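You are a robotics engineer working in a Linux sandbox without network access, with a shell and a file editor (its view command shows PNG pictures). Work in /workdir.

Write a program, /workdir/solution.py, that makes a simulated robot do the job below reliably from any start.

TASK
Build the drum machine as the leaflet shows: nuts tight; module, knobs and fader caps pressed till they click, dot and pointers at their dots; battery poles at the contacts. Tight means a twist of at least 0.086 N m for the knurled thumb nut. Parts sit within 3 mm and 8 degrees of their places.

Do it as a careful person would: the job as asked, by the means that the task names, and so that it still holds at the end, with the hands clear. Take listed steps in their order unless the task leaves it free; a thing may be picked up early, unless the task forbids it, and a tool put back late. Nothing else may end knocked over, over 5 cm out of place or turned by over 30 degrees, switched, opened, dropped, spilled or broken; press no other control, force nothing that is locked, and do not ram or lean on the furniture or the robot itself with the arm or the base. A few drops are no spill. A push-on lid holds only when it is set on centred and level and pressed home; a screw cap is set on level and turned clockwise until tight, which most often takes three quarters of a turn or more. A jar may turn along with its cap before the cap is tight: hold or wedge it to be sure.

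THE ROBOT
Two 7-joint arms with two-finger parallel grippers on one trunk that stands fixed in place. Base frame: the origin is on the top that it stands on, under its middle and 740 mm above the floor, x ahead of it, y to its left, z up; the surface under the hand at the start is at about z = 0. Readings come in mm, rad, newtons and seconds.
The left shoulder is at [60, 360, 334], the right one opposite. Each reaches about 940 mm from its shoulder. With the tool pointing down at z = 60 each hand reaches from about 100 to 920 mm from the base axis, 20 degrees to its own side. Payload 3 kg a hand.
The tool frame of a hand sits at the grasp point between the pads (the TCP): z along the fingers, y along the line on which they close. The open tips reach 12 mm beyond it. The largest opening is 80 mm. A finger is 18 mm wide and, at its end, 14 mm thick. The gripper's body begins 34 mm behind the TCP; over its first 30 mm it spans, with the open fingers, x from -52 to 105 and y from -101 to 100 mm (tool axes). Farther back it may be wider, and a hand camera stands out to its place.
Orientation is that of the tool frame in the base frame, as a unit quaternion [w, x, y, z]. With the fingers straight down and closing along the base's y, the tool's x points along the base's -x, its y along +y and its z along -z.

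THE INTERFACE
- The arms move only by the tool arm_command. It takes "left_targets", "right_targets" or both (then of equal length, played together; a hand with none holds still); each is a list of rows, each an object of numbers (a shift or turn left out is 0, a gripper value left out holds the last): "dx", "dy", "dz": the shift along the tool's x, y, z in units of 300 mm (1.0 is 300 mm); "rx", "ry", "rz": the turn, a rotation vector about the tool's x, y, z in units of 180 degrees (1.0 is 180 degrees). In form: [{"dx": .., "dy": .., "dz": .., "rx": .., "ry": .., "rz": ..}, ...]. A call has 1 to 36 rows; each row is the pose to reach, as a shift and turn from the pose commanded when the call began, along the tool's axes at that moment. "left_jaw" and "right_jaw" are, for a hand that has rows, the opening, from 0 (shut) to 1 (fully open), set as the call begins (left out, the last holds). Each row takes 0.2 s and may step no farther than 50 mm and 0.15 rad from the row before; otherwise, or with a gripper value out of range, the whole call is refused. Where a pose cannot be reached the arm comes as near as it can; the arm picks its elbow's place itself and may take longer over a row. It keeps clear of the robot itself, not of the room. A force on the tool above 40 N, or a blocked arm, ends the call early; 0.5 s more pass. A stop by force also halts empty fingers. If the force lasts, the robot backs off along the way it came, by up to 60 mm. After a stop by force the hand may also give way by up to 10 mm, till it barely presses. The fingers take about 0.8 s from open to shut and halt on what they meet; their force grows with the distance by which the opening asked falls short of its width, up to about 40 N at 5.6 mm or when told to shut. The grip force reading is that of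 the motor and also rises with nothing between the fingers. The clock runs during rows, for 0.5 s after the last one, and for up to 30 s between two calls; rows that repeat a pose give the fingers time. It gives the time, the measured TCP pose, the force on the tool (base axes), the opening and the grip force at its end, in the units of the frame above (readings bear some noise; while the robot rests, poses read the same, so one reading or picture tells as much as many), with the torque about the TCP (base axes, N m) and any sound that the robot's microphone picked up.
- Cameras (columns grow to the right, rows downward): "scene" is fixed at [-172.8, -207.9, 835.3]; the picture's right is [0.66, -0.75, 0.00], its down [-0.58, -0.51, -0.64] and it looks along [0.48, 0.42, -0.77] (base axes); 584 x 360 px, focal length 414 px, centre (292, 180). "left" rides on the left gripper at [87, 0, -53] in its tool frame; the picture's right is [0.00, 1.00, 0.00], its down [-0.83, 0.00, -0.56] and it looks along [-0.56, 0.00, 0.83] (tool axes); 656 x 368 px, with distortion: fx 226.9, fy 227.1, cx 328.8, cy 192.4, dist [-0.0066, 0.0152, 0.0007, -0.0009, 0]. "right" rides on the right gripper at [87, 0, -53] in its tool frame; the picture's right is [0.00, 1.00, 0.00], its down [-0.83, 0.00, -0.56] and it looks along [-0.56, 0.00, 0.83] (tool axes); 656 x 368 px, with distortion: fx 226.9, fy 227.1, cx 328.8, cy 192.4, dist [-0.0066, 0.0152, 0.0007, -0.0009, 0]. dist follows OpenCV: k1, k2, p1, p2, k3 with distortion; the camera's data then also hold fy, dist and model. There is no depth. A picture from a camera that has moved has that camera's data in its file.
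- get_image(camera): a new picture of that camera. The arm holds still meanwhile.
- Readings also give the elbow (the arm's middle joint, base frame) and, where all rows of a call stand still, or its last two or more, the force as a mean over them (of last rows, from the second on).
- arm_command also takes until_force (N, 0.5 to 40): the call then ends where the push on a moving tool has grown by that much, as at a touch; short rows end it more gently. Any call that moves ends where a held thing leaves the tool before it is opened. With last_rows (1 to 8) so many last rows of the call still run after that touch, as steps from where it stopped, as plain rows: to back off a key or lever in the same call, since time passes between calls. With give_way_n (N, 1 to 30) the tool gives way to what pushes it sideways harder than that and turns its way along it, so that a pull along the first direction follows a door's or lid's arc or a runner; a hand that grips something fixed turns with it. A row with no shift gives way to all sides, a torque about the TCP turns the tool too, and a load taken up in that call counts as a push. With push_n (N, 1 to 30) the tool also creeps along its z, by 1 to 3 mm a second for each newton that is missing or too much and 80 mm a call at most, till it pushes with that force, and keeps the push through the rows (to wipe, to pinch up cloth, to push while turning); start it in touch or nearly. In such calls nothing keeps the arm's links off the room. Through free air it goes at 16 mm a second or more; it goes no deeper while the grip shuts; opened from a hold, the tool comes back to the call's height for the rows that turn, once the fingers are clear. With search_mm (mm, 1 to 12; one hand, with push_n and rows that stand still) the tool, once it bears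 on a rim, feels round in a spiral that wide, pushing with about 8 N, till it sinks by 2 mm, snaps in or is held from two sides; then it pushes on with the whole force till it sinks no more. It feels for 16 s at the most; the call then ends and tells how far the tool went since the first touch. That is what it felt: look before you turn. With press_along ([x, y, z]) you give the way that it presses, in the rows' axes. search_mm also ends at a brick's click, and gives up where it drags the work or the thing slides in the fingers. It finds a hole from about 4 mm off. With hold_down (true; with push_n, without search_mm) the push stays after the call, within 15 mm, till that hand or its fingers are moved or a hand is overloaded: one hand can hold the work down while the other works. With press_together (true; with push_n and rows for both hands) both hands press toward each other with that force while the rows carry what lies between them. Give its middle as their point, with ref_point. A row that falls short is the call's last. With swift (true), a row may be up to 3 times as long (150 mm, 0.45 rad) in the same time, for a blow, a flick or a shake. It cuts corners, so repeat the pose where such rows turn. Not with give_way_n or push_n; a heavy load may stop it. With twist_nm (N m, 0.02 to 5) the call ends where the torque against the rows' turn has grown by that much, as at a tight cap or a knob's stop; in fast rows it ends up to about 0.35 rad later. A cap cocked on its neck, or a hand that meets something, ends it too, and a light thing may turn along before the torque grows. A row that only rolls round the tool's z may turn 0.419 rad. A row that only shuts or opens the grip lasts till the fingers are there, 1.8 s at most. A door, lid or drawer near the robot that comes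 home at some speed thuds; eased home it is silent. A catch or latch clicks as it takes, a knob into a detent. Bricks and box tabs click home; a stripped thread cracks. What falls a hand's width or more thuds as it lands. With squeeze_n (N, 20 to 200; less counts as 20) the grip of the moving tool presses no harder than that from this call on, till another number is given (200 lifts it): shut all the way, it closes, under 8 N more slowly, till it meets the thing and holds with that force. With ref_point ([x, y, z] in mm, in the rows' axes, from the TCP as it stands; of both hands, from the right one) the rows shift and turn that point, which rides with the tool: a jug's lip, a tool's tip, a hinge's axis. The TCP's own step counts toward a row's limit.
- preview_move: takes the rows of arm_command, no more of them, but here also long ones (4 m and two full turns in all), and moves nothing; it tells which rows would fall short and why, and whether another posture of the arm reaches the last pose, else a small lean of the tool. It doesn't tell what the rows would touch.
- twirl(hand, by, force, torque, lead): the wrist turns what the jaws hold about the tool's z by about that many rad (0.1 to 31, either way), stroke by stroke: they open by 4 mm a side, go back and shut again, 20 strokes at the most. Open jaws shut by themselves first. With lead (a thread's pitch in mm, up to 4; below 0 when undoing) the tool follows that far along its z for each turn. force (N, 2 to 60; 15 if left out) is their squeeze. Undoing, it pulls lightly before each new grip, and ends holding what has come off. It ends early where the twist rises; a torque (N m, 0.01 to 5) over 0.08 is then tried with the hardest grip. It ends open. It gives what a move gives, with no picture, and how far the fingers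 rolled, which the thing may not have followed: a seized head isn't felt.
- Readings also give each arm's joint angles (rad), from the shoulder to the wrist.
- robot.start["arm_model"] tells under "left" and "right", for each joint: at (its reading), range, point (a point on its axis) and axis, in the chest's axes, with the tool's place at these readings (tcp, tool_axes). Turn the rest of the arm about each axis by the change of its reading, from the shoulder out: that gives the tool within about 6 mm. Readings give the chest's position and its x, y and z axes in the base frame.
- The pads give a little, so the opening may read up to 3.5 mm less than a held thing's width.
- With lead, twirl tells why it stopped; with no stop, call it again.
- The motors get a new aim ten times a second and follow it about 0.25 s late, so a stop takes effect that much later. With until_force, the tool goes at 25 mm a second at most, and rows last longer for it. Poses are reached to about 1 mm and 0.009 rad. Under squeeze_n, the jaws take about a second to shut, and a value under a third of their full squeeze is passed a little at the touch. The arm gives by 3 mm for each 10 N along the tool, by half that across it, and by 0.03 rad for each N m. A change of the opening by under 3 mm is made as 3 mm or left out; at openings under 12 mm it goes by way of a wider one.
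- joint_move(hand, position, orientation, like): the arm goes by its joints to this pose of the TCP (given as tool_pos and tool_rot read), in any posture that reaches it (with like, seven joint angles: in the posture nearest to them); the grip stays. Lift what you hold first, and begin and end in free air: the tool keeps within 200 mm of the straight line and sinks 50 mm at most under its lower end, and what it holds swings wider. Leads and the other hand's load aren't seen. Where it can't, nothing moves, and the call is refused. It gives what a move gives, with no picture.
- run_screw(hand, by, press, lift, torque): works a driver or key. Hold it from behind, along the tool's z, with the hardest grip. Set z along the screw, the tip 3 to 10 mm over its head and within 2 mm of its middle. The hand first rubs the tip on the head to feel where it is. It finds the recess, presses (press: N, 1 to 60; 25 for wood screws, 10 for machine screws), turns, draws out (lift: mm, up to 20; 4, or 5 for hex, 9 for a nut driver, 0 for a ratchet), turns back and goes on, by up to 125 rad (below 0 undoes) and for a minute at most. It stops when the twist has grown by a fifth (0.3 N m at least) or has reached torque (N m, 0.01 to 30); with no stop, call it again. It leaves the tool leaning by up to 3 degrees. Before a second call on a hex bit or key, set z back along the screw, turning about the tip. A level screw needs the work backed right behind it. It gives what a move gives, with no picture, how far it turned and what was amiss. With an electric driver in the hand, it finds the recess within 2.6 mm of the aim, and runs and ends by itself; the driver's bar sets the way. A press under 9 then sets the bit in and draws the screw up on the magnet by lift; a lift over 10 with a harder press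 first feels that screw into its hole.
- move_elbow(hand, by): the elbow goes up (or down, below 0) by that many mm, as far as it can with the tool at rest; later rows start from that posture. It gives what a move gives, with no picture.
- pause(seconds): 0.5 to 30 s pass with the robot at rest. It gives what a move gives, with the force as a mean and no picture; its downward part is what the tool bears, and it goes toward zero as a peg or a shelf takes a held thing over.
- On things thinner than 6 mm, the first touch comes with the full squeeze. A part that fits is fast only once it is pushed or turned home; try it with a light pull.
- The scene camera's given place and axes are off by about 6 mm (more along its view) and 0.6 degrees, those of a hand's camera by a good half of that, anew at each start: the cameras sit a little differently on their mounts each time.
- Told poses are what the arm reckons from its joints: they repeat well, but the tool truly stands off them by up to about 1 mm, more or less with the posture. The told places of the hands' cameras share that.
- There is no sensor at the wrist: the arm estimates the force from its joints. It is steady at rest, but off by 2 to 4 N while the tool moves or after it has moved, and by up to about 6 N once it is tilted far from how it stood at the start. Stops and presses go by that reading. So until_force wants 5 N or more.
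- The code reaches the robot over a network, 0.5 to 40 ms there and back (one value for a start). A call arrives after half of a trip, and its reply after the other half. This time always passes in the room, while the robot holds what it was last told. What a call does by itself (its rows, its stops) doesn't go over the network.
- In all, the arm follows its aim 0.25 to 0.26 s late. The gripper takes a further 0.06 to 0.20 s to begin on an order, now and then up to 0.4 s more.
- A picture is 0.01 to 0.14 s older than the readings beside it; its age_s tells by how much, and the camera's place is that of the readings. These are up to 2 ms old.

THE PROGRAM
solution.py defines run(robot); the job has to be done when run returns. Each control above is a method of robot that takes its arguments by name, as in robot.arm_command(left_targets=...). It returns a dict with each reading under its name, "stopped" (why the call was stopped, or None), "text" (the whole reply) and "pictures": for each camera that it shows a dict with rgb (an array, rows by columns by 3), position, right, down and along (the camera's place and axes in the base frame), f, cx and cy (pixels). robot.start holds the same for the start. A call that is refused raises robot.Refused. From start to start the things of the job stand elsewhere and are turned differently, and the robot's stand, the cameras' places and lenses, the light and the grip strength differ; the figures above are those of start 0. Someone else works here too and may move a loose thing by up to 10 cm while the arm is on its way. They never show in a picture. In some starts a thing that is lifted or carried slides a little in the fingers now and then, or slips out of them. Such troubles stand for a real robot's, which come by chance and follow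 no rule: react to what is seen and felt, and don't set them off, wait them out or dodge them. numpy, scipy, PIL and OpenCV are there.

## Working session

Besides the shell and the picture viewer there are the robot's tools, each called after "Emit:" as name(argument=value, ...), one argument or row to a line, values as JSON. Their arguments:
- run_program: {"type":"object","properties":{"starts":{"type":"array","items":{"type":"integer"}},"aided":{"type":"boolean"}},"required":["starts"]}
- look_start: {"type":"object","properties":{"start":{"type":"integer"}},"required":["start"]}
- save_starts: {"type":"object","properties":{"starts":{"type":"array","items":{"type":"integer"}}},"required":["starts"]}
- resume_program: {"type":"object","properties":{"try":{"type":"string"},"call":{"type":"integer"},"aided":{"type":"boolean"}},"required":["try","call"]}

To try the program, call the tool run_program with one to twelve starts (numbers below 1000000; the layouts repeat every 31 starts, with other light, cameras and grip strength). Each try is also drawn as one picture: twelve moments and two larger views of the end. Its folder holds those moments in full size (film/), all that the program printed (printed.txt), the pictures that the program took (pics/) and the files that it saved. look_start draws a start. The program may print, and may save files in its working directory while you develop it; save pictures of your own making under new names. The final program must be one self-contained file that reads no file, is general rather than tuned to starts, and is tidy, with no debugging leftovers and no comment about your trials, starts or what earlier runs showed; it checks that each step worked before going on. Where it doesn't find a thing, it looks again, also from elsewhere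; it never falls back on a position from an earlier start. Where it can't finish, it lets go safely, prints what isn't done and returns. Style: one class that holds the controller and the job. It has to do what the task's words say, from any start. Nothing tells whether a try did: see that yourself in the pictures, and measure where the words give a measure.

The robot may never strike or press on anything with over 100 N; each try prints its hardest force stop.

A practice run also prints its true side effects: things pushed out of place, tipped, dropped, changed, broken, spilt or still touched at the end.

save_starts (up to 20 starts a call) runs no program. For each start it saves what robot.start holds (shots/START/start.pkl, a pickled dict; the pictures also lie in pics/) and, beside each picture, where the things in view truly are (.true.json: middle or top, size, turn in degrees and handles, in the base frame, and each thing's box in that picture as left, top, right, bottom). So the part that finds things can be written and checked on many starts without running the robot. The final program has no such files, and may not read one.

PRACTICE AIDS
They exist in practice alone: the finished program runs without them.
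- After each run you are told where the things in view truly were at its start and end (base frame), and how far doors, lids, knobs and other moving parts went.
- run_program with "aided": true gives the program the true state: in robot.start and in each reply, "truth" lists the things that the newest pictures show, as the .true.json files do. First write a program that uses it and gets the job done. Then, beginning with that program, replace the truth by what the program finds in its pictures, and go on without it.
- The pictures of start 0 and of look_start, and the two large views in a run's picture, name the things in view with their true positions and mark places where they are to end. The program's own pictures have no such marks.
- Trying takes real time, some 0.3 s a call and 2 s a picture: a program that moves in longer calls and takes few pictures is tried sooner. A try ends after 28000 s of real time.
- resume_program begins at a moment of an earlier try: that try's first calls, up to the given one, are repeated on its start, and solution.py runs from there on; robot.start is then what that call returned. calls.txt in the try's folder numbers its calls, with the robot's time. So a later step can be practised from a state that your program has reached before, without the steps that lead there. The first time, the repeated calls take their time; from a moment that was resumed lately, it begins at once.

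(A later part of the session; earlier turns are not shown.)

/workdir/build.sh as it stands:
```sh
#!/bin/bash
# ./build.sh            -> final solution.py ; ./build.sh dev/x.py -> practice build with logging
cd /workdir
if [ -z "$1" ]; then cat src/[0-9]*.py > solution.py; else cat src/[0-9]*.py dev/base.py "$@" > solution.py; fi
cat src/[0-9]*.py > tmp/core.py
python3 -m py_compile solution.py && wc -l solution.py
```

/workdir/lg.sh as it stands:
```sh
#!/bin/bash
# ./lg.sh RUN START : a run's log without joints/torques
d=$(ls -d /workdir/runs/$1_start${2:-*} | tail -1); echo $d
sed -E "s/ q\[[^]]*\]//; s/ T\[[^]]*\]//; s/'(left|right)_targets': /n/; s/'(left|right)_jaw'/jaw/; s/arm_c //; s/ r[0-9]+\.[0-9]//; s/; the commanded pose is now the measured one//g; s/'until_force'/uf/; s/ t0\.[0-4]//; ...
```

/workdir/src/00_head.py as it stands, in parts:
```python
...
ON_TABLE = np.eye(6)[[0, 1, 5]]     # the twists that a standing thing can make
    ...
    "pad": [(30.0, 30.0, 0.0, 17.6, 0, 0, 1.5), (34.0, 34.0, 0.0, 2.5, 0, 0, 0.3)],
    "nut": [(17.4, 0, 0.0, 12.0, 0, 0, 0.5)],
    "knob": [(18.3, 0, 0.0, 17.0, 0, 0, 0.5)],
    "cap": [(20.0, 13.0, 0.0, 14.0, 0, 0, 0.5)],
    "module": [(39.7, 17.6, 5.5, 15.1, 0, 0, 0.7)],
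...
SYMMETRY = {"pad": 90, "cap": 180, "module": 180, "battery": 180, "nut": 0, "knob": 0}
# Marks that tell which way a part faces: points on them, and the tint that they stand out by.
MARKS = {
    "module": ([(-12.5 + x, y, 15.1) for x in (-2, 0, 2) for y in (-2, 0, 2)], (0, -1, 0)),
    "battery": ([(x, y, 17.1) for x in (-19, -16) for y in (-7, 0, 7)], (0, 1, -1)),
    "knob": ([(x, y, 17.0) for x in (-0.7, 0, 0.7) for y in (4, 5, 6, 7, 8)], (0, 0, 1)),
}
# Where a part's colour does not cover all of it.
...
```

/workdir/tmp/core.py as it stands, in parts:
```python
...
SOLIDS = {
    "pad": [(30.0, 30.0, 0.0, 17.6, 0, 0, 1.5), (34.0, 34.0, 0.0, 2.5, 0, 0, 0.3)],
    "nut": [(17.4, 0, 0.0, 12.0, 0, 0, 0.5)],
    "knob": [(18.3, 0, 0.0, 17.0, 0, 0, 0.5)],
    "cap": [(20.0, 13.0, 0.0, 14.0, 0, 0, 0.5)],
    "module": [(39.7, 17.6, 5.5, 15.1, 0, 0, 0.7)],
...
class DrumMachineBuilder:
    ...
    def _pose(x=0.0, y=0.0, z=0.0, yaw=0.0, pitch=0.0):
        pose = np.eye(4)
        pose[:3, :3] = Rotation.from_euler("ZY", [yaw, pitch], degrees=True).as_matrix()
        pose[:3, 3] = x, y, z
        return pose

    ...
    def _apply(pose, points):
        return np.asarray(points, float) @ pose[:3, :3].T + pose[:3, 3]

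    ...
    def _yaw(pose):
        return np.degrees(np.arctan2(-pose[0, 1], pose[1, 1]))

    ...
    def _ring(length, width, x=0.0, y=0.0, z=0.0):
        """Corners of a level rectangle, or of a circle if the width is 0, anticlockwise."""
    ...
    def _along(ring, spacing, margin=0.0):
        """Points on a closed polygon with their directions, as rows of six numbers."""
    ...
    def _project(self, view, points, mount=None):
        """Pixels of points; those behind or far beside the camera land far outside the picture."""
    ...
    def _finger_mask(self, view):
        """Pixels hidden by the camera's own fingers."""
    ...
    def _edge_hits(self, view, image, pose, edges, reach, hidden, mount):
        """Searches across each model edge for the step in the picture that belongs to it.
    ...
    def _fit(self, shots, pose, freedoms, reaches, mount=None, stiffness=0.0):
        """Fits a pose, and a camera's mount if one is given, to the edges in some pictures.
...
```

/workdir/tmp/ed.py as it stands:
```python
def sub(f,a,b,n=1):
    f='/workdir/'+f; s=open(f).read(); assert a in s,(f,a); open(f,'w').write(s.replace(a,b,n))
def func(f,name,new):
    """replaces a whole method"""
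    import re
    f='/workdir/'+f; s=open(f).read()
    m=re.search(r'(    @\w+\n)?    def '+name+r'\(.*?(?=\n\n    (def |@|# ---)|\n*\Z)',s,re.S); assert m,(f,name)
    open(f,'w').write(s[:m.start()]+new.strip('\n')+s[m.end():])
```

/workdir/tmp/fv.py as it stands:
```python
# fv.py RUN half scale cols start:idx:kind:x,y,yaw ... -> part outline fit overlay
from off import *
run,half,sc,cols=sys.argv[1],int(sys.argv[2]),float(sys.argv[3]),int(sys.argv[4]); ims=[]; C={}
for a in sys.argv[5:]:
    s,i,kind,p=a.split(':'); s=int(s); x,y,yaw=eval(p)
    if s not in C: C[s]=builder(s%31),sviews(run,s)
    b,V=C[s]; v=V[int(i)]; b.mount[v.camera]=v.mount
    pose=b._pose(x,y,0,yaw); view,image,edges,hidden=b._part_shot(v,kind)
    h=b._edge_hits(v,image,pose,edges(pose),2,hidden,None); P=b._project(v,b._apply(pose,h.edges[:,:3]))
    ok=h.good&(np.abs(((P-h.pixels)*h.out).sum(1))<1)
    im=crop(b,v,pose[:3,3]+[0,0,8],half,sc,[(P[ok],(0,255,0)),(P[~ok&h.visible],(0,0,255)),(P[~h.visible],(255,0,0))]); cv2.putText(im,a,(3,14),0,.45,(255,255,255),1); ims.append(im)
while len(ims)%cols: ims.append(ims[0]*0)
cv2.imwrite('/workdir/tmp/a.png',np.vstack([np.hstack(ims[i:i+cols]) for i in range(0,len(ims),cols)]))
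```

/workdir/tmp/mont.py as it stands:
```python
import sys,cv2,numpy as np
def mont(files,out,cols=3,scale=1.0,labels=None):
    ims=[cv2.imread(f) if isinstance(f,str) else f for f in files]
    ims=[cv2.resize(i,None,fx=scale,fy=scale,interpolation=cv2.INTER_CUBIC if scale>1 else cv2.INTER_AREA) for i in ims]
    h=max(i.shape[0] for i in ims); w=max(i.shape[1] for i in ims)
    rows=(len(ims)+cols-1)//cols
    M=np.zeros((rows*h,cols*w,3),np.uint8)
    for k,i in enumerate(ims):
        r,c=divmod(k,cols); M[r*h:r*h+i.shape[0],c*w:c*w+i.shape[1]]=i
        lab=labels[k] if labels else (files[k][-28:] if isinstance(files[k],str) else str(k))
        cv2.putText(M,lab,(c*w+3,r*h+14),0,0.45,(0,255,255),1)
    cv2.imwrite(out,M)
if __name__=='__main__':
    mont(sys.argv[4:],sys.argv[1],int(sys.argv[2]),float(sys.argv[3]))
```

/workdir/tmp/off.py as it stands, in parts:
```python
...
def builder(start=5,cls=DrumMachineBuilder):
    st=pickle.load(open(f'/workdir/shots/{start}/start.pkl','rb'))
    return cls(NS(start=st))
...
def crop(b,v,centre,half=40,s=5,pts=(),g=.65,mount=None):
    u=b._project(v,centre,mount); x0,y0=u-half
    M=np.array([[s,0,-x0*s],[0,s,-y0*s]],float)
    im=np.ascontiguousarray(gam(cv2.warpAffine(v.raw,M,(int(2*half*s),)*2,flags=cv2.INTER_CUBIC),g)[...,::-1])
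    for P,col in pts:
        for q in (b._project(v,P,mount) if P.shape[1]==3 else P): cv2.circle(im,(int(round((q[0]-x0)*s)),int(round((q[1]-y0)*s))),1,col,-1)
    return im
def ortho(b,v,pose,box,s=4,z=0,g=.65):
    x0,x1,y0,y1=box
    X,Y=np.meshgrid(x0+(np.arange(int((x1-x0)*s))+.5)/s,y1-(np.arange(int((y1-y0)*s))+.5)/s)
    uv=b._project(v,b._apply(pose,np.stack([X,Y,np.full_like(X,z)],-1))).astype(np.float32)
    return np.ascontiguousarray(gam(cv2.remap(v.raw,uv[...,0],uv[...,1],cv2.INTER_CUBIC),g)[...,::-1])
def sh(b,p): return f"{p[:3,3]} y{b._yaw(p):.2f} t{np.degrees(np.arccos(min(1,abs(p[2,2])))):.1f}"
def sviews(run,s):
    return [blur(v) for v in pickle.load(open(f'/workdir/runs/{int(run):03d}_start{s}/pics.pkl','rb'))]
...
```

```bash
cd /workdir; ./lg.sh 032 3 | grep -E "^ #(6[3-9]|41[1-9]|42[0-4]|46[3-7]) " | cut -c1-200; ./lg.sh 032 5 | awk '/^STEP 2 /{p=1} /^STEP 3 /{p=0} p' | cut -c1-170
```

```text
 #63 l {n3} -> [345.3 46. 47.2] y-90.2 F[1.1, 0.1, -0.7] w17.1 g34.1 t107 
 #64 l {uf: 9, n6} -> [345.5 46. 41.2] y-90.2 F[1.7, -0.7, 0.5] w17.1 g34.3 t109 STOP stopped in row 6 (left hand): TOUCH 
 #65 l {'push_n': 8, 'search_mm': 3, n3} -> [345.7 47.6 37.5] y-91.1 F[1.2, -1.4, 1.0] w17.1 g33.9 t116 STOP stopped in row 3 (left hand): it sank and bears again, or is held from two sides the left t
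 #66 l {'push_n': 24, n10} -> [345.8 47.6 36.4] y-91.1 F[-3.1, 7.0, 23.6] w17.1 g33.9 t118 heard: snap
 #67 l {n1, jaw: 22.1} -> [345.8 47.7 36.3] y-91.1 F[0.4, -2.2, 0.9] w22.1 g0.1 t120 
 #68 l {n3} -> [345.1 46.9 88.7] y-91.1 F[0.8, -0.7, 0.7] w22.1 g0.2 t121 
 #69 pic 19 left verify module
 #411 l {n3} -> [385.6 146.3 73.4] y-122.9 F[1.3, -0.5, 0.6] w18.1 g33.7 t798 
 #412 l {uf: 9, n8} -> [386. 146.1 69.1] y-122.9 F[0.6, -1.0, -0.1] w18.1 g33.9 t799 STOP stopped in row 5 (left hand): TOUCH 
 #413 l {'push_n': 8, 'search_mm': 3, n3} -> [387.2 145.8 68.9] y-122.9 F[0.4, -1.2, 0.3] w18.1 g33.7 t802 STOP stopped in row 3 (left hand): the force on the tool passed its limit at 40 N the left to
 #414 l {n2} -> [387. 146.1 98.5] y-122.9 F[0.7, -0.5, 1.0] w18.1 g34.1 t803 stops so far: 1, the hardest at 40 N
 #415 joint l {} -> [386. 146.2 92.6] y-122.9 F[0.6, 0.3, 1.3] w18.1 g34.4 t803 stops so far: 1, the hardest at 40 N
 #416 l {n1} -> [385.9 146.2 92.5] y-122.9 F[0.6, 0.4, 1.3] w18.1 g33.3 t804 stops so far: 1, the hardest at 40 N
 #417 pic 78 left seat knob
 #418 l {uf: 12, n3} -> [386.2 146.9 73.4] y-126.3 F[-0.8, 0.9, 2.3] w18.1 g33.6 t806 stops so far: 1, the hardest at 40 N
 #419 l {n3} -> [385.9 146.7 73.3] y-126.3 F[-0.9, -0.2, -0.4] w18.1 g33.9 t807 stops so far: 1, the hardest at 40 N
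 #420 l {uf: 9, n8} -> [386.3 147.2 61. ] y-126.3 F[0.7, -0.5, 2.2] w18.1 g34.0 t809 STOP stopped in row 8 (left hand): TOUCH | stopped in row 8 (left hand): the force on the tool changed by as much a
 #421 l {'push_n': 8, 'search_mm': 3, n3} -> [386.3 147.4 58.2] y-125.9 t0.6 F[1.1, -0.6, 2.6] w18.1 g34.2 t815 STOP stopped in row 3 (left hand): it sank and bears again, or is held from two sides th
 #422 l {'push_n': 24, n10} -> [386.6 147.6 56.8] y-125.9 t0.6 F[-3.2, 3.6, 23.1] w18.1 g34.1 t817 heard: snap | stops so far: 1, the hardest at 40 N
 #423 l {n1, jaw: 24.1} -> [386.5 147.7 56.6] y-125.9 F[1.2, 0.0, 1.8] w24.1 g0.1 t819 stops so far: 1, the hardest at 40 N
 #424 l {n3} -> [385.5 147.3 89.7] y-125.9 F[0.9, -2.2, 0.0] w24.1 g0.0 t820 stops so far: 1, the hardest at 40 N
 #463 l {n3} -> [384.1 75.6 73.4] y48.0 F[-0.6, 0.0, 2.0] w17.8 g34.1 t872 stops so far: 1, the hardest at 40 N
 #464 l {uf: 9, n8} -> [384.2 75.6 58.2] y48.0 F[0.2, -1.6, 1.8] w17.8 g34.3 t874 stops so far: 1, the hardest at 40 N
 #465 l {'push_n': 24, n10} -> [384.5 75.2 56.7] y48.1 F[-6.3, 4.1, 23.7] w17.8 g34.3 t876 heard: snap | stops so far: 1, the hardest at 40 N
 #466 l {n1, jaw: 23.8} -> [384.4 75.3 56.6] y48.1 F[-0.6, -0.8, 1.1] w23.8 g0.1 t878 stops so far: 1, the hardest at 40 N
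 #467 l {n3} -> [384.5 75.6 88.6] y48.1 F[0.5, 0.0, 0.8] w23.8 g0.1 t879 stops so far: 1, the hardest at 40 N
STEP 2 pad blue t274 real 262 call 162
 HOVER left [234.24 -140.26 -0. ] y18.0 grip 270 0 cost 0.4
 #163 joint r {} -> [608.8 -178.9 364.2] y32.2 F[0.3, -1.6, 0.0] w29.0 g0.1 t277 
 #164 joint r {} -> [315.6 -784.5 675.2] y-54.5 t6.8 F[1.8, 1.1, 0.3] w29.0 g0.0 t280 
 #165 joint l {} -> [631.1 246.8 485. ] y-7.1 F[-0.5, -0.7, 1.5] w52.9 g0.0 t282 
 #166 joint l {} -> [234. -139.9 97.7] y-72.3 F[0.2, 0.0, 0.9] w52.9 g0.0 t284 
 #167 l {n1} -> [234.8 -140.3 98.2] y-72.2 F[0.2, -0.1, 0.9] w52.9 g0.1 t285 
 #168 pic 38 left hover pad
 fit 1 3 [234.85 -138.9 -0. ] y22.9 d [0.61 1.36 0. 0. 0. 4.88] 36 0.54
 #169 l {uf: 12, n4, jaw: 42.0} -> [235. -138.8 23. ] y-67.2 F[0.9, -0.6, 1.1] w41.9 g0.1 t289 
 #170 l {'squeeze_n': 200, n1, jaw: 0.0} -> [234.9 -138.9 22.9] y-67.2 F[0.4, -0.8, 0.9] w27.8 g32.1 t290 
 #171 pic 39 left grasp pad
 fit 1 1 [235.01 -139.16 -0. ] y22.9 d [0.12 -0.27 0. 0. 0. 0. ] 14 0.39
 #172 l {n2} -> [234.9 -139. 98.5] y-67.2 F[-0.4, -0.3, 0.3] w27.8 g32.2 t291 
 HELD [-0. -0.02 22.9 ] y-90.0
 #173 joint l {} -> [292.1 73.5 97.9] y-0.7 F[0.8, -1.2, 1.1] w27.6 g31.8 t293 
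 #174 l {n1} -> [292. 73.1 97.8] y-0.8 F[0.6, -1.1, 0.9] w27.6 g32.1 t294 
 #175 pic 40 left seat pad
 fit 1 6 [292. 73. 75.59] y89.2 d [0. 0. 0.69 0. 0. 0. ] 36 1.0
 fit 2 3 [310.34 31.5 0. ] y-90.3 d [0.44 1.56 0. 0. 0. 0.27] 330 0.94
 #176 l {uf: 12, n3} -> [293. 74.8 62.5] y-0.3 F[1.3, -0.5, 0.4] w27.6 g31.5 t296 
 #177 l {uf: 9, n6} -> [292.6 74.4 54.1] y-0.3 F[0.5, 0.1, 2.1] w27.6 g31.7 t298 STOP stopped in row 6 (left hand): TOUCH 
 INSERTED pad foot-rest 1.9 off [0.01 -0.2 3.89 -0.25 -0.05 -0. ]
TROUBLE attempt the pad does not go into its seat @ ['_insert', '_insert']
 #178 l {n3} -> [292.7 74.7 96.9] y-0.3 F[0.1, 0.4, 0.2] w27.6 g32.2 t299 
STEP 2 pad blue t299 real 284 call 178
 #179 joint l {} -> [292.6 74.6 96.9] y-0.3 F[-0.1, 0.4, 0.1] w27.6 g32.4 t300 
 #180 l {n1} -> [292.6 74.6 96.9] y-0.3 F[-0.1, 0.4, 0.0] w27.6 g32.1 t301 
 #181 pic 41 left seat pad
 fit 1 6 [292.6 74.5 74.69] y89.7 d [0. 0. 0. 0. 0. 0.] 34 0.94
 fit 2 3 [310.14 31.81 0. ] y-90.3 d [-0.2 0.31 0. 0. 0. -0.01] 315 0.9
 #182 l {uf: 12, n3} -> [292.2 74.8 62.1] y-0.3 F[-0.5, 0.4, 1.4] w27.6 g31.8 t303 
 #183 l {uf: 9, n6} -> [292.1 74.1 53.6] y-0.3 F[-0.5, -0.6, 4.3] w27.6 g31.9 t305 
 INSERTED pad foot-rest 1.4 off [-0.3 -0.81 3.39 -0.25 0.06 0.01]
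 #184 l {n1, jaw: 32.6} -> [292.1 74.1 53.6] y-0.3 F[0.7, -0.4, 0.3] w32.7 g0.1 t307 
 #185 l {n3} -> [291.8 75.4 95. ] y-0.3 F[0.2, -1.2, 0.2] w32.7 g0.0 t308 
 #186 pic 42 left verify pad
 TRUTH drum machine case [310.0, 31.0, 26.0] -90.0 0 [0.0, 52.0]
 TRUTH blue drum pad [293.0, 74.0, 37.0] 179.0 0 [28.0, 46.0]
```

```bash
cd /workdir/tmp; cat > t30.py <<'EOF'
from off import *
b=builder(3); V=sviews(32,3); ims=[]
for i,(x,y,z,yaw) in [(75,(282.13,-140.37,0,-129)),(81,(481.6,-112.95,0,-83)),(85,(446.95,44.24,0,-141)),(93,(440.7,-220.5,0,-94)),(84,(386,111,40,-97)),(88,(385,75,40,-101))]:
    v=V[i]; b.mount[v.camera]=v.mount
    print(i,[(t['name'],t['centre'],t['yaw'],t['size'] if 'size' in t else None) for t in v.truth if 'knob' in t['name']])
    ims.append(ortho(b,v,b._pose(x,y,z,yaw),(-12,12,-12,12),10,17.2))
for i in (77,83,87,95,82,94):
    v=V[i]; b.mount[v.camera]=v.mount
    print(i,[(t['name'],t['centre'],t['yaw']) for t in v.truth if 'knob' in t['name']], sh(b,v.tool))
    h=v.held or V[i+1].held
    ims.append(ortho(b,v,v.tool@h[1],(-12,12,-12,12),10,17.2,.5))
for im in ims:
    for k in range(0,241,20): im[k%240,::4]=(0,255,255) if k==120 else im[k%240,::4]; im[::4,k%240]=(0,255,255) if k==120 else im[::4,k%240]
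    cv2.circle(im,(120,120),91,(0,0,255),1)
cv2.imwrite('a.png',np.vstack([np.hstack(ims[:6]),np.hstack(ims[6:])]))
EOF
python3 t30.py
```

```text
75 [('black pointer knob', [448.0, 44.0, 9.0], -145.0, [19.0, 19.0, 17.0]), ('teal pointer knob', [482.0, -112.0, 9.0], -87.0, [19.0, 19.0, 17.0])]
81 [('black pointer knob', [448.0, 44.0, 9.0], -145.0, [19.0, 19.0, 17.0]), ('teal pointer knob', [482.0, -112.0, 9.0], -87.0, [19.0, 19.0, 17.0])]
85 [('black pointer knob', [448.0, 44.0, 9.0], -145.0, [19.0, 19.0, 17.0]), ('teal pointer knob', [386.0, 111.0, 49.0], -97.0, [19.0, 19.0, 17.0])]
93 [('black pointer knob', [385.0, 75.0, 49.0], -101.0, [19.0, 19.0, 17.0]), ('teal pointer knob', [386.0, 111.0, 49.0], -97.0, [19.0, 19.0, 17.0])]
84 [('black pointer knob', [448.0, 44.0, 9.0], -145.0, [19.0, 19.0, 17.0]), ('teal pointer knob', [386.0, 111.0, 49.0], -97.0, [19.0, 19.0, 17.0])]
88 [('black pointer knob', [385.0, 75.0, 49.0], -101.0, [19.0, 19.0, 17.0]), ('teal pointer knob', [386.0, 111.0, 49.0], -97.0, [19.0, 19.0, 17.0])]
77 [('black pointer knob', [448.0, 44.0, 9.0], -145.0), ('teal pointer knob', [482.0, -112.0, 9.0], -87.0)] [384.  147.5  92.3] y-125.33 t0.3
83 [('black pointer knob', [448.0, 44.0, 9.0], -145.0), ('teal pointer knob', [386.0, 111.0, 84.0], -95.0)] [385.9 111.   92.6] y38.65 t0.1
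87 [('black pointer knob', [385.0, 76.0, 84.0], -95.0), ('teal pointer knob', [386.0, 111.0, 49.0], -97.0)] [384.6  76.   92. ] y54.00 t0.1
95 [('black pointer knob', [385.0, 75.0, 49.0], -101.0), ('teal pointer knob', [386.0, 111.0, 49.0], -97.0)] [383.4  39.7  92.6] y-56.21 t0.3
82 [('black pointer knob', [448.0, 44.0, 9.0], -145.0), ('teal pointer knob', [482.0, -112.0, 9.0], -87.0)] [ 481.6 -112.7   17.3] y46.92 t0.1
94 [('black pointer knob', [385.0, 75.0, 49.0], -101.0), ('teal pointer knob', [386.0, 111.0, 49.0], -97.0)] [ 440.6 -220.5   17.4] y-58.92 t0.2
```

View /workdir/tmp/a.png

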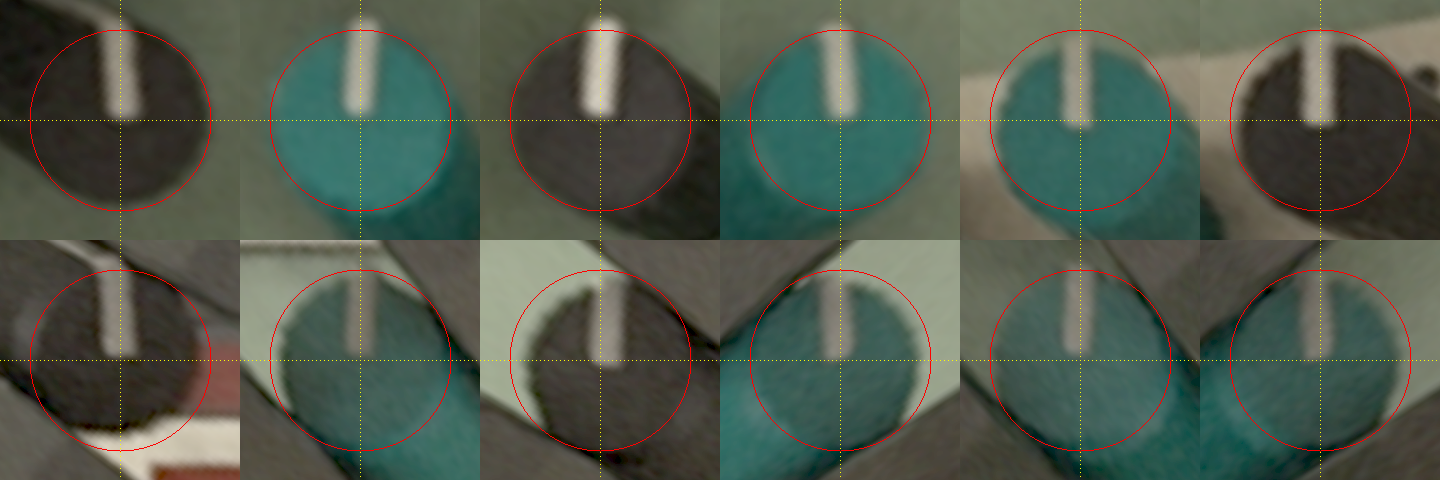

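```bash
cd /workdir/tmp; cat > t31.py <<'EOF'
from off import *
ims=[]
for s,kinds in ((3,('nut','cap','module','pad','battery')),):
    b=builder(s); V=sviews(32,s)
    for kind in kinds:
        idx=[i for i,v in enumerate(V) if v.tag=='grasp '+kind and V[i+1].held][:2]
        for i in idx:
            P=V[i].tool@V[i+1].held[1]
            L,W,f,t,x,y,r=SOLIDS[kind][0]; h=max(L,W)*0.62
            for j in (i-1,i,i+1):
                v=V[j]; b.mount[v.camera]=v.mount; p=P if j<=i else v.tool@v.held[1]
                sc=120/h
                im=ortho(b,v,p,(x-h,x+h,-h,h),sc,t,.5); im=cv2.resize(im,(240,240))
                R=b._ring(L,W,0,0,0)[:,:2]*[1,-1]*sc+120
                cv2.polylines(im,[np.round(R*8).astype(np.int32)],True,(255,255,0),1,cv2.LINE_AA,3); cv2.circle(im,(120,120),1,(255,255,0),-1)
                cv2.putText(im,f'{j} {v.tag}',(3,12),0,.4,(255,255,255),1)
                ims.append(im)
while len(ims)%6: ims.append(ims[0]*0)
cv2.imwrite('a.png',np.vstack([np.hstack(ims[i:i+6]) for i in range(0,len(ims),6)]))
EOF
python3 t31.py
```

```text
(no output)
```

View /workdir/tmp/a.png

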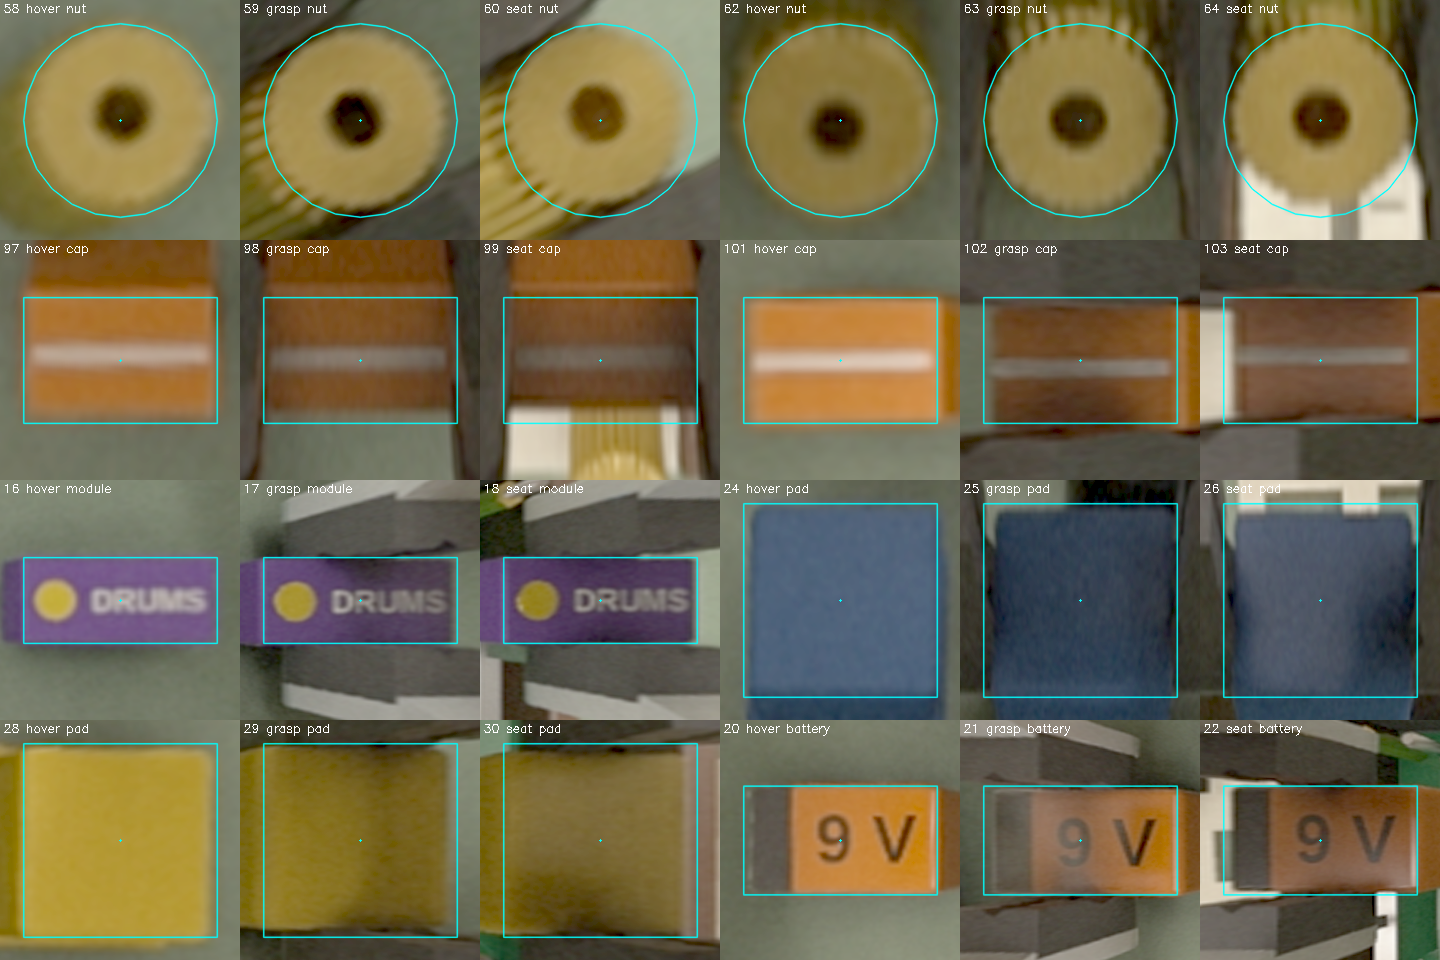

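```bash
cd /workdir
cd tmp; cat > e1.py <<'EOF'
from ed import *
sub('src/00_head.py','''    "nut": [(17.4, 0, 0.0, 12.0, 0, 0, 0.5)],
    "knob": [(18.3, 0, 0.0, 17.0, 0, 0, 0.5)],
    "cap": [(20.0, 13.0, 0.0, 14.0, 0, 0, 0.5)],''','''    "nut": [(17.4, 0, 0.0, 12.0, 0, 0, 1.0)],
    "knob": [(18.3, 0, 0.0, 16.8, 0, 0, 1.0)],
    "cap": [(20.0, 13.0, 0.0, 14.0, 0, 0, 1.0)],''')
sub('src/00_head.py','''# Marks that tell which way a part faces: points on them, and the tint that they stand out by.
MARKS = {
    "module": ([(-12.5 + x, y, 15.1) for x in (-2, 0, 2) for y in (-2, 0, 2)], (0, -1, 0)),
    "battery": ([(x, y, 17.1) for x in (-19, -16) for y in (-7, 0, 7)], (0, 1, -1)),
    "knob": ([(x, y, 17.0) for x in (-0.7, 0, 0.7) for y in (4, 5, 6, 7, 8)], (0, 0, 1)),
}''','''# The marks on the parts' tops, as (length, width, x, y, z), with the colour channel that shows
# each best and whether it is brighter (1) or darker (-1) there than the part.
MARKS = {kind: SimpleNamespace(shape=shape, channel=channel, sign=sign) for kind, shape, channel, sign in [
    ("module", (8.2, 0, -13.0, 0.0, 15.1), 1, 1),
    ("battery", (9.0, 23.0, -16.0, 0.0, 17.1), 0, -1),
    ("nut", (5.0, 0, 0.0, 0.0, 12.0), 0, -1),
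    ("knob", (2.8, 10.0, 0.0, 5.0, 17.2), 0, 1),
    ("cap", (18.4, 2.0, 0.0, 0.0, 14.1), 2, 1)]}
BATTERY_LENGTH = 48.4   # with its poles''')
EOF
python3 e1.py; cd ..; ./build.sh; cat > tmp/t32.py <<'EOF'
from off import *
from scipy.optimize import least_squares
import glob
class B(DrumMachineBuilder):
    def _mark_shot(self, view, kind, shape=None):
        mark = MARKS[kind]
        ring = self._ring(*(shape or mark.shape))[::mark.sign]
        edges = self._along(ring, 0.7, margin=0.9 * bool(mark.shape[1]))
        return view, view.light[..., mark.channel].copy(), lambda pose: edges, self._finger_mask(view)
for run,s in ((32,3),(32,14),(32,5),(32,1),(30,3),(30,14),(30,5),(30,1)):
    b=builder(s,B); V=sviews(run,s)
    for i,v in enumerate(V[:-1]):
        if not v.tag.startswith('grasp') or not getattr(V[i+1],'held',None): continue
        kind=v.tag.split()[1]
        if kind not in ('nut','cap','knob','module'): continue
        b.mount[v.camera]=v.mount; P=v.tool@V[i+1].held[1]
        T=v.tool; out=[]
        for j in (i-1,i,i+1):
            w=V[j]; p=P if j<=i else w.tool@w.held[1]
            f=b._fit([b._mark_shot(w,kind)],p,ON_TABLE if kind in('knob','cap') else ON_TABLE[:2],(3,2,2))
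            h=np.linalg.inv(T if j<=i else w.tool)@f.pose
            out.append(f"{h[:2,3]} {b._yaw(h):6.1f} {f.share:.2f}")
        tr=[(t['yaw']) for t in V[i+1].truth if 'knob' in t['name'] and t['centre'][2]>70]
        print(run,s,i,v.camera[0],kind,'old',V[i+1].held[1][:3,3],' | '.join(out),'yaw',round(b._yaw(f.pose),1),tr)
EOF
cd tmp; python3 t32.py
```

```text
1605 solution.py
32 3 17 l module old [ 0.33 -0.01 19.5 ] [0.6  0.04]    0.1 1.00 | [ 0.69 -0.22]    0.1 1.00 | [ 0.25 -0.02]    0.1 1.00 yaw -90.3 []
32 3 59 l nut old [-0.1  -0.02 15.1 ] [-0.58  0.33]   30.1 1.00 | [0.28 0.2 ]   30.1 1.00 | [-0.13  0.54]   30.1 1.00 yaw 29.6 []
32 3 63 l nut old [-0.47 -0.04 15.  ] [-1.23 -0.32]  -90.2 1.00 | [-0.5 -0.2]  -90.2 1.00 | [-0.31  0.05]  -90.2 1.00 yaw 89.7 []
32 3 68 l nut old [-0.04  0.   14.9 ] [-0.69 -0.48]    0.2 1.00 | [-0.16 -0.38]    0.2 1.00 | [-0.71  0.24]    0.2 1.00 yaw 29.7 []
32 3 72 l nut old [ 0.08  0.06 15.4 ] [-0.89 -0.53] -120.1 1.00 | [-0.51  0.18] -120.1 1.00 | [-0.78  0.14] -120.1 1.00 yaw -0.8 []
32 3 76 l knob old [ 0.03 -0.1  16.9 ] [-0.3   0.22]  -39.3 1.00 | [0.71 0.53]  -36.5 1.00 | [0.49 0.33]  -36.4 1.00 yaw -88.9 []
32 3 82 l knob old [ 0.47  0.46 17.3 ] [-0.11  0.09]  134.9 0.96 | [0.42 1.06]  133.5 0.96 | [ 0.02 -0.09]  124.8 0.62 yaw -86.2 [-95.0]
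32 3 86 l knob old [ 0.1  -0.03 16.8 ] [-0.15  0.06]  150.2 0.96 | [ 0.2  -0.06]  148.7 1.00 | [0.62 0.07]  149.8 0.76 yaw -95.8 [-95.0]
32 3 91 l knob old [ 3.54  0.03 19.45] [ 3.06 -0.03]   23.2 1.00 | [3.34 0.07]   26.9 1.00 | [ 3.   -0.31]   25.1 0.55 yaw -90.1 []
32 3 94 l knob old [-0.07  0.05 17.4 ] [-0.35 -0.2 ]   29.6 1.00 | [-0.36  0.19]   27.9 1.00 | [-0.2   0.25]   31.1 0.84 yaw -87.3 []
32 3 98 r cap old [-0.49  0.   15.2 ] [0.09 0.05]  -90.1 1.00 | [-0.12  0.01]  -91.0 1.00 | [-0.09 -0.04]  -91.8 0.74 yaw 90.7 []
32 3 102 r cap old [-0.13 -0.02 14.9 ] [0.15 0.15]  179.5 1.00 | [-0.01  0.65]  178.8 0.81 | [ 0.05 -0.11] -179.6 0.50 yaw -91.5 []
32 14 17 l module old [ 0.36 -0.   18.9 ] [0.38 0.27]    0.1 1.00 | [0.48 0.03]    0.1 1.00 | [1.24 0.12]    0.1 1.00 yaw -89.9 []
32 14 62 l nut old [ 0.12 -0.   14.9 ] [-0.37 -0.4 ]   -0.2 1.00 | [ 0.12 -0.  ]   -0.2 0.00 | [-0.58  0.18]   -0.2 1.00 yaw 60.2 []
32 14 67 l nut old [-0.6  -0.02 15.4 ] [-1.16  0.1 ]   30.2 1.00 | [-1.34 -0.02]   30.2 1.00 | [-1.39  0.19]   30.2 1.00 yaw -29.6 []
32 14 70 l nut old [ 0.83  0.64 17.59] [2.25 0.  ]  -90.0 1.00 | [1.55 0.62]  -90.0 1.00 | [2.98 0.11]  -90.0 1.00 yaw -0.0 []
32 14 86 r nut old [ 0.03 -0.05 14.6 ] [-0.46 -0.39]  -60.0 1.00 | [-0.35 -1.07]  -60.0 1.00 | [-0.38 -0.77]  -60.0 1.00 yaw -60.0 []
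32 5 17 l module old [-0.29 -0.03 19.8 ] [-0.08 -0.48]    0.1 1.00 | [-0.01  0.14]    0.1 1.00 | [-0.04  0.28]    0.1 1.00 yaw -90.2 []
32 1 17 l module old [ 0.65  0.08 19.4 ] [0.65 0.67]    0.0 1.00 | [0.5  0.18]    0.0 1.00 | [0.09 0.21]    0.0 1.00 yaw -90.2 []
30 3 17 l module old [-0.59 -0.04 19.6 ] [-0.44 -0.04]   -0.1 1.00 | [-0.32 -0.33]   -0.1 1.00 | [-0.16  0.04]   -0.1 1.00 yaw -90.5 []
30 14 17 l module old [ 0.11  0.53 19.6 ] [ 0.19 -0.22]   -0.2 1.00 | [0.26 0.46]   -0.2 1.00 | [0.45 0.57]   -0.2 1.00 yaw -90.0 []
30 5 17 l module old [-0.17  0.15 19.2 ] [-0.05 -0.43]   -0.1 1.00 | [-0.07  0.33]   -0.1 1.00 | [1.65 0.07]   -0.1 0.83 yaw -90.4 []
30 1 17 l module old [ 0.04  0.14 19.2 ] [0.34 0.06]   -0.4 1.00 | [0.1 0.4]   -0.4 1.00 | [2.44 0.15]   -0.4 0.38 yaw -90.0 []
```

```bash
cd /workdir/tmp; cat > t33.py <<'EOF'
from off import *
class B(DrumMachineBuilder):
    def _mark_shot(self, view, kind, shape=None):
        mark = MARKS[kind]
        ring = self._ring(*(shape or mark.shape))[::mark.sign]
        edges = self._along(ring, 0.7, margin=0.9 * bool(mark.shape[1]))
        return view, view.light[..., mark.channel].copy(), lambda pose: edges, self._finger_mask(view)
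ims=[]
for run,s,j in ((32,3,77),(32,3,83),(32,3,87),(32,3,92),(32,3,95),(32,3,99),(32,3,103),(30,1,18)):
    b=builder(s,B); V=sviews(run,s); w=V[j]; b.mount[w.camera]=w.mount; kind=w.held[0]; p=w.tool@w.held[1]
    view,image,edges,hidden=b._mark_shot(w,kind)
    h=b._edge_hits(w,image,p,edges(p),2,hidden,None); P=b._project(w,b._apply(p,h.edges[:,:3]))
    c=NS(**vars(w)); c.raw=np.repeat(np.clip(w.raw[...,MARKS[kind].channel:][...,:1]*2.,0,255).astype(np.uint8),3,2)
    ims.append(crop(b,c,b._apply(p,MARKS[kind].shape[2:]),18,10,[(h.pixels[h.good],(0,255,0)),(P[~h.good&h.visible],(0,0,255)),(P[~h.visible],(255,0,0))],1))
cv2.imwrite('a.png',np.vstack([np.hstack(ims[:4]),np.hstack(ims[4:])]))
EOF
python3 t33.py
```

```text
(no output)
```

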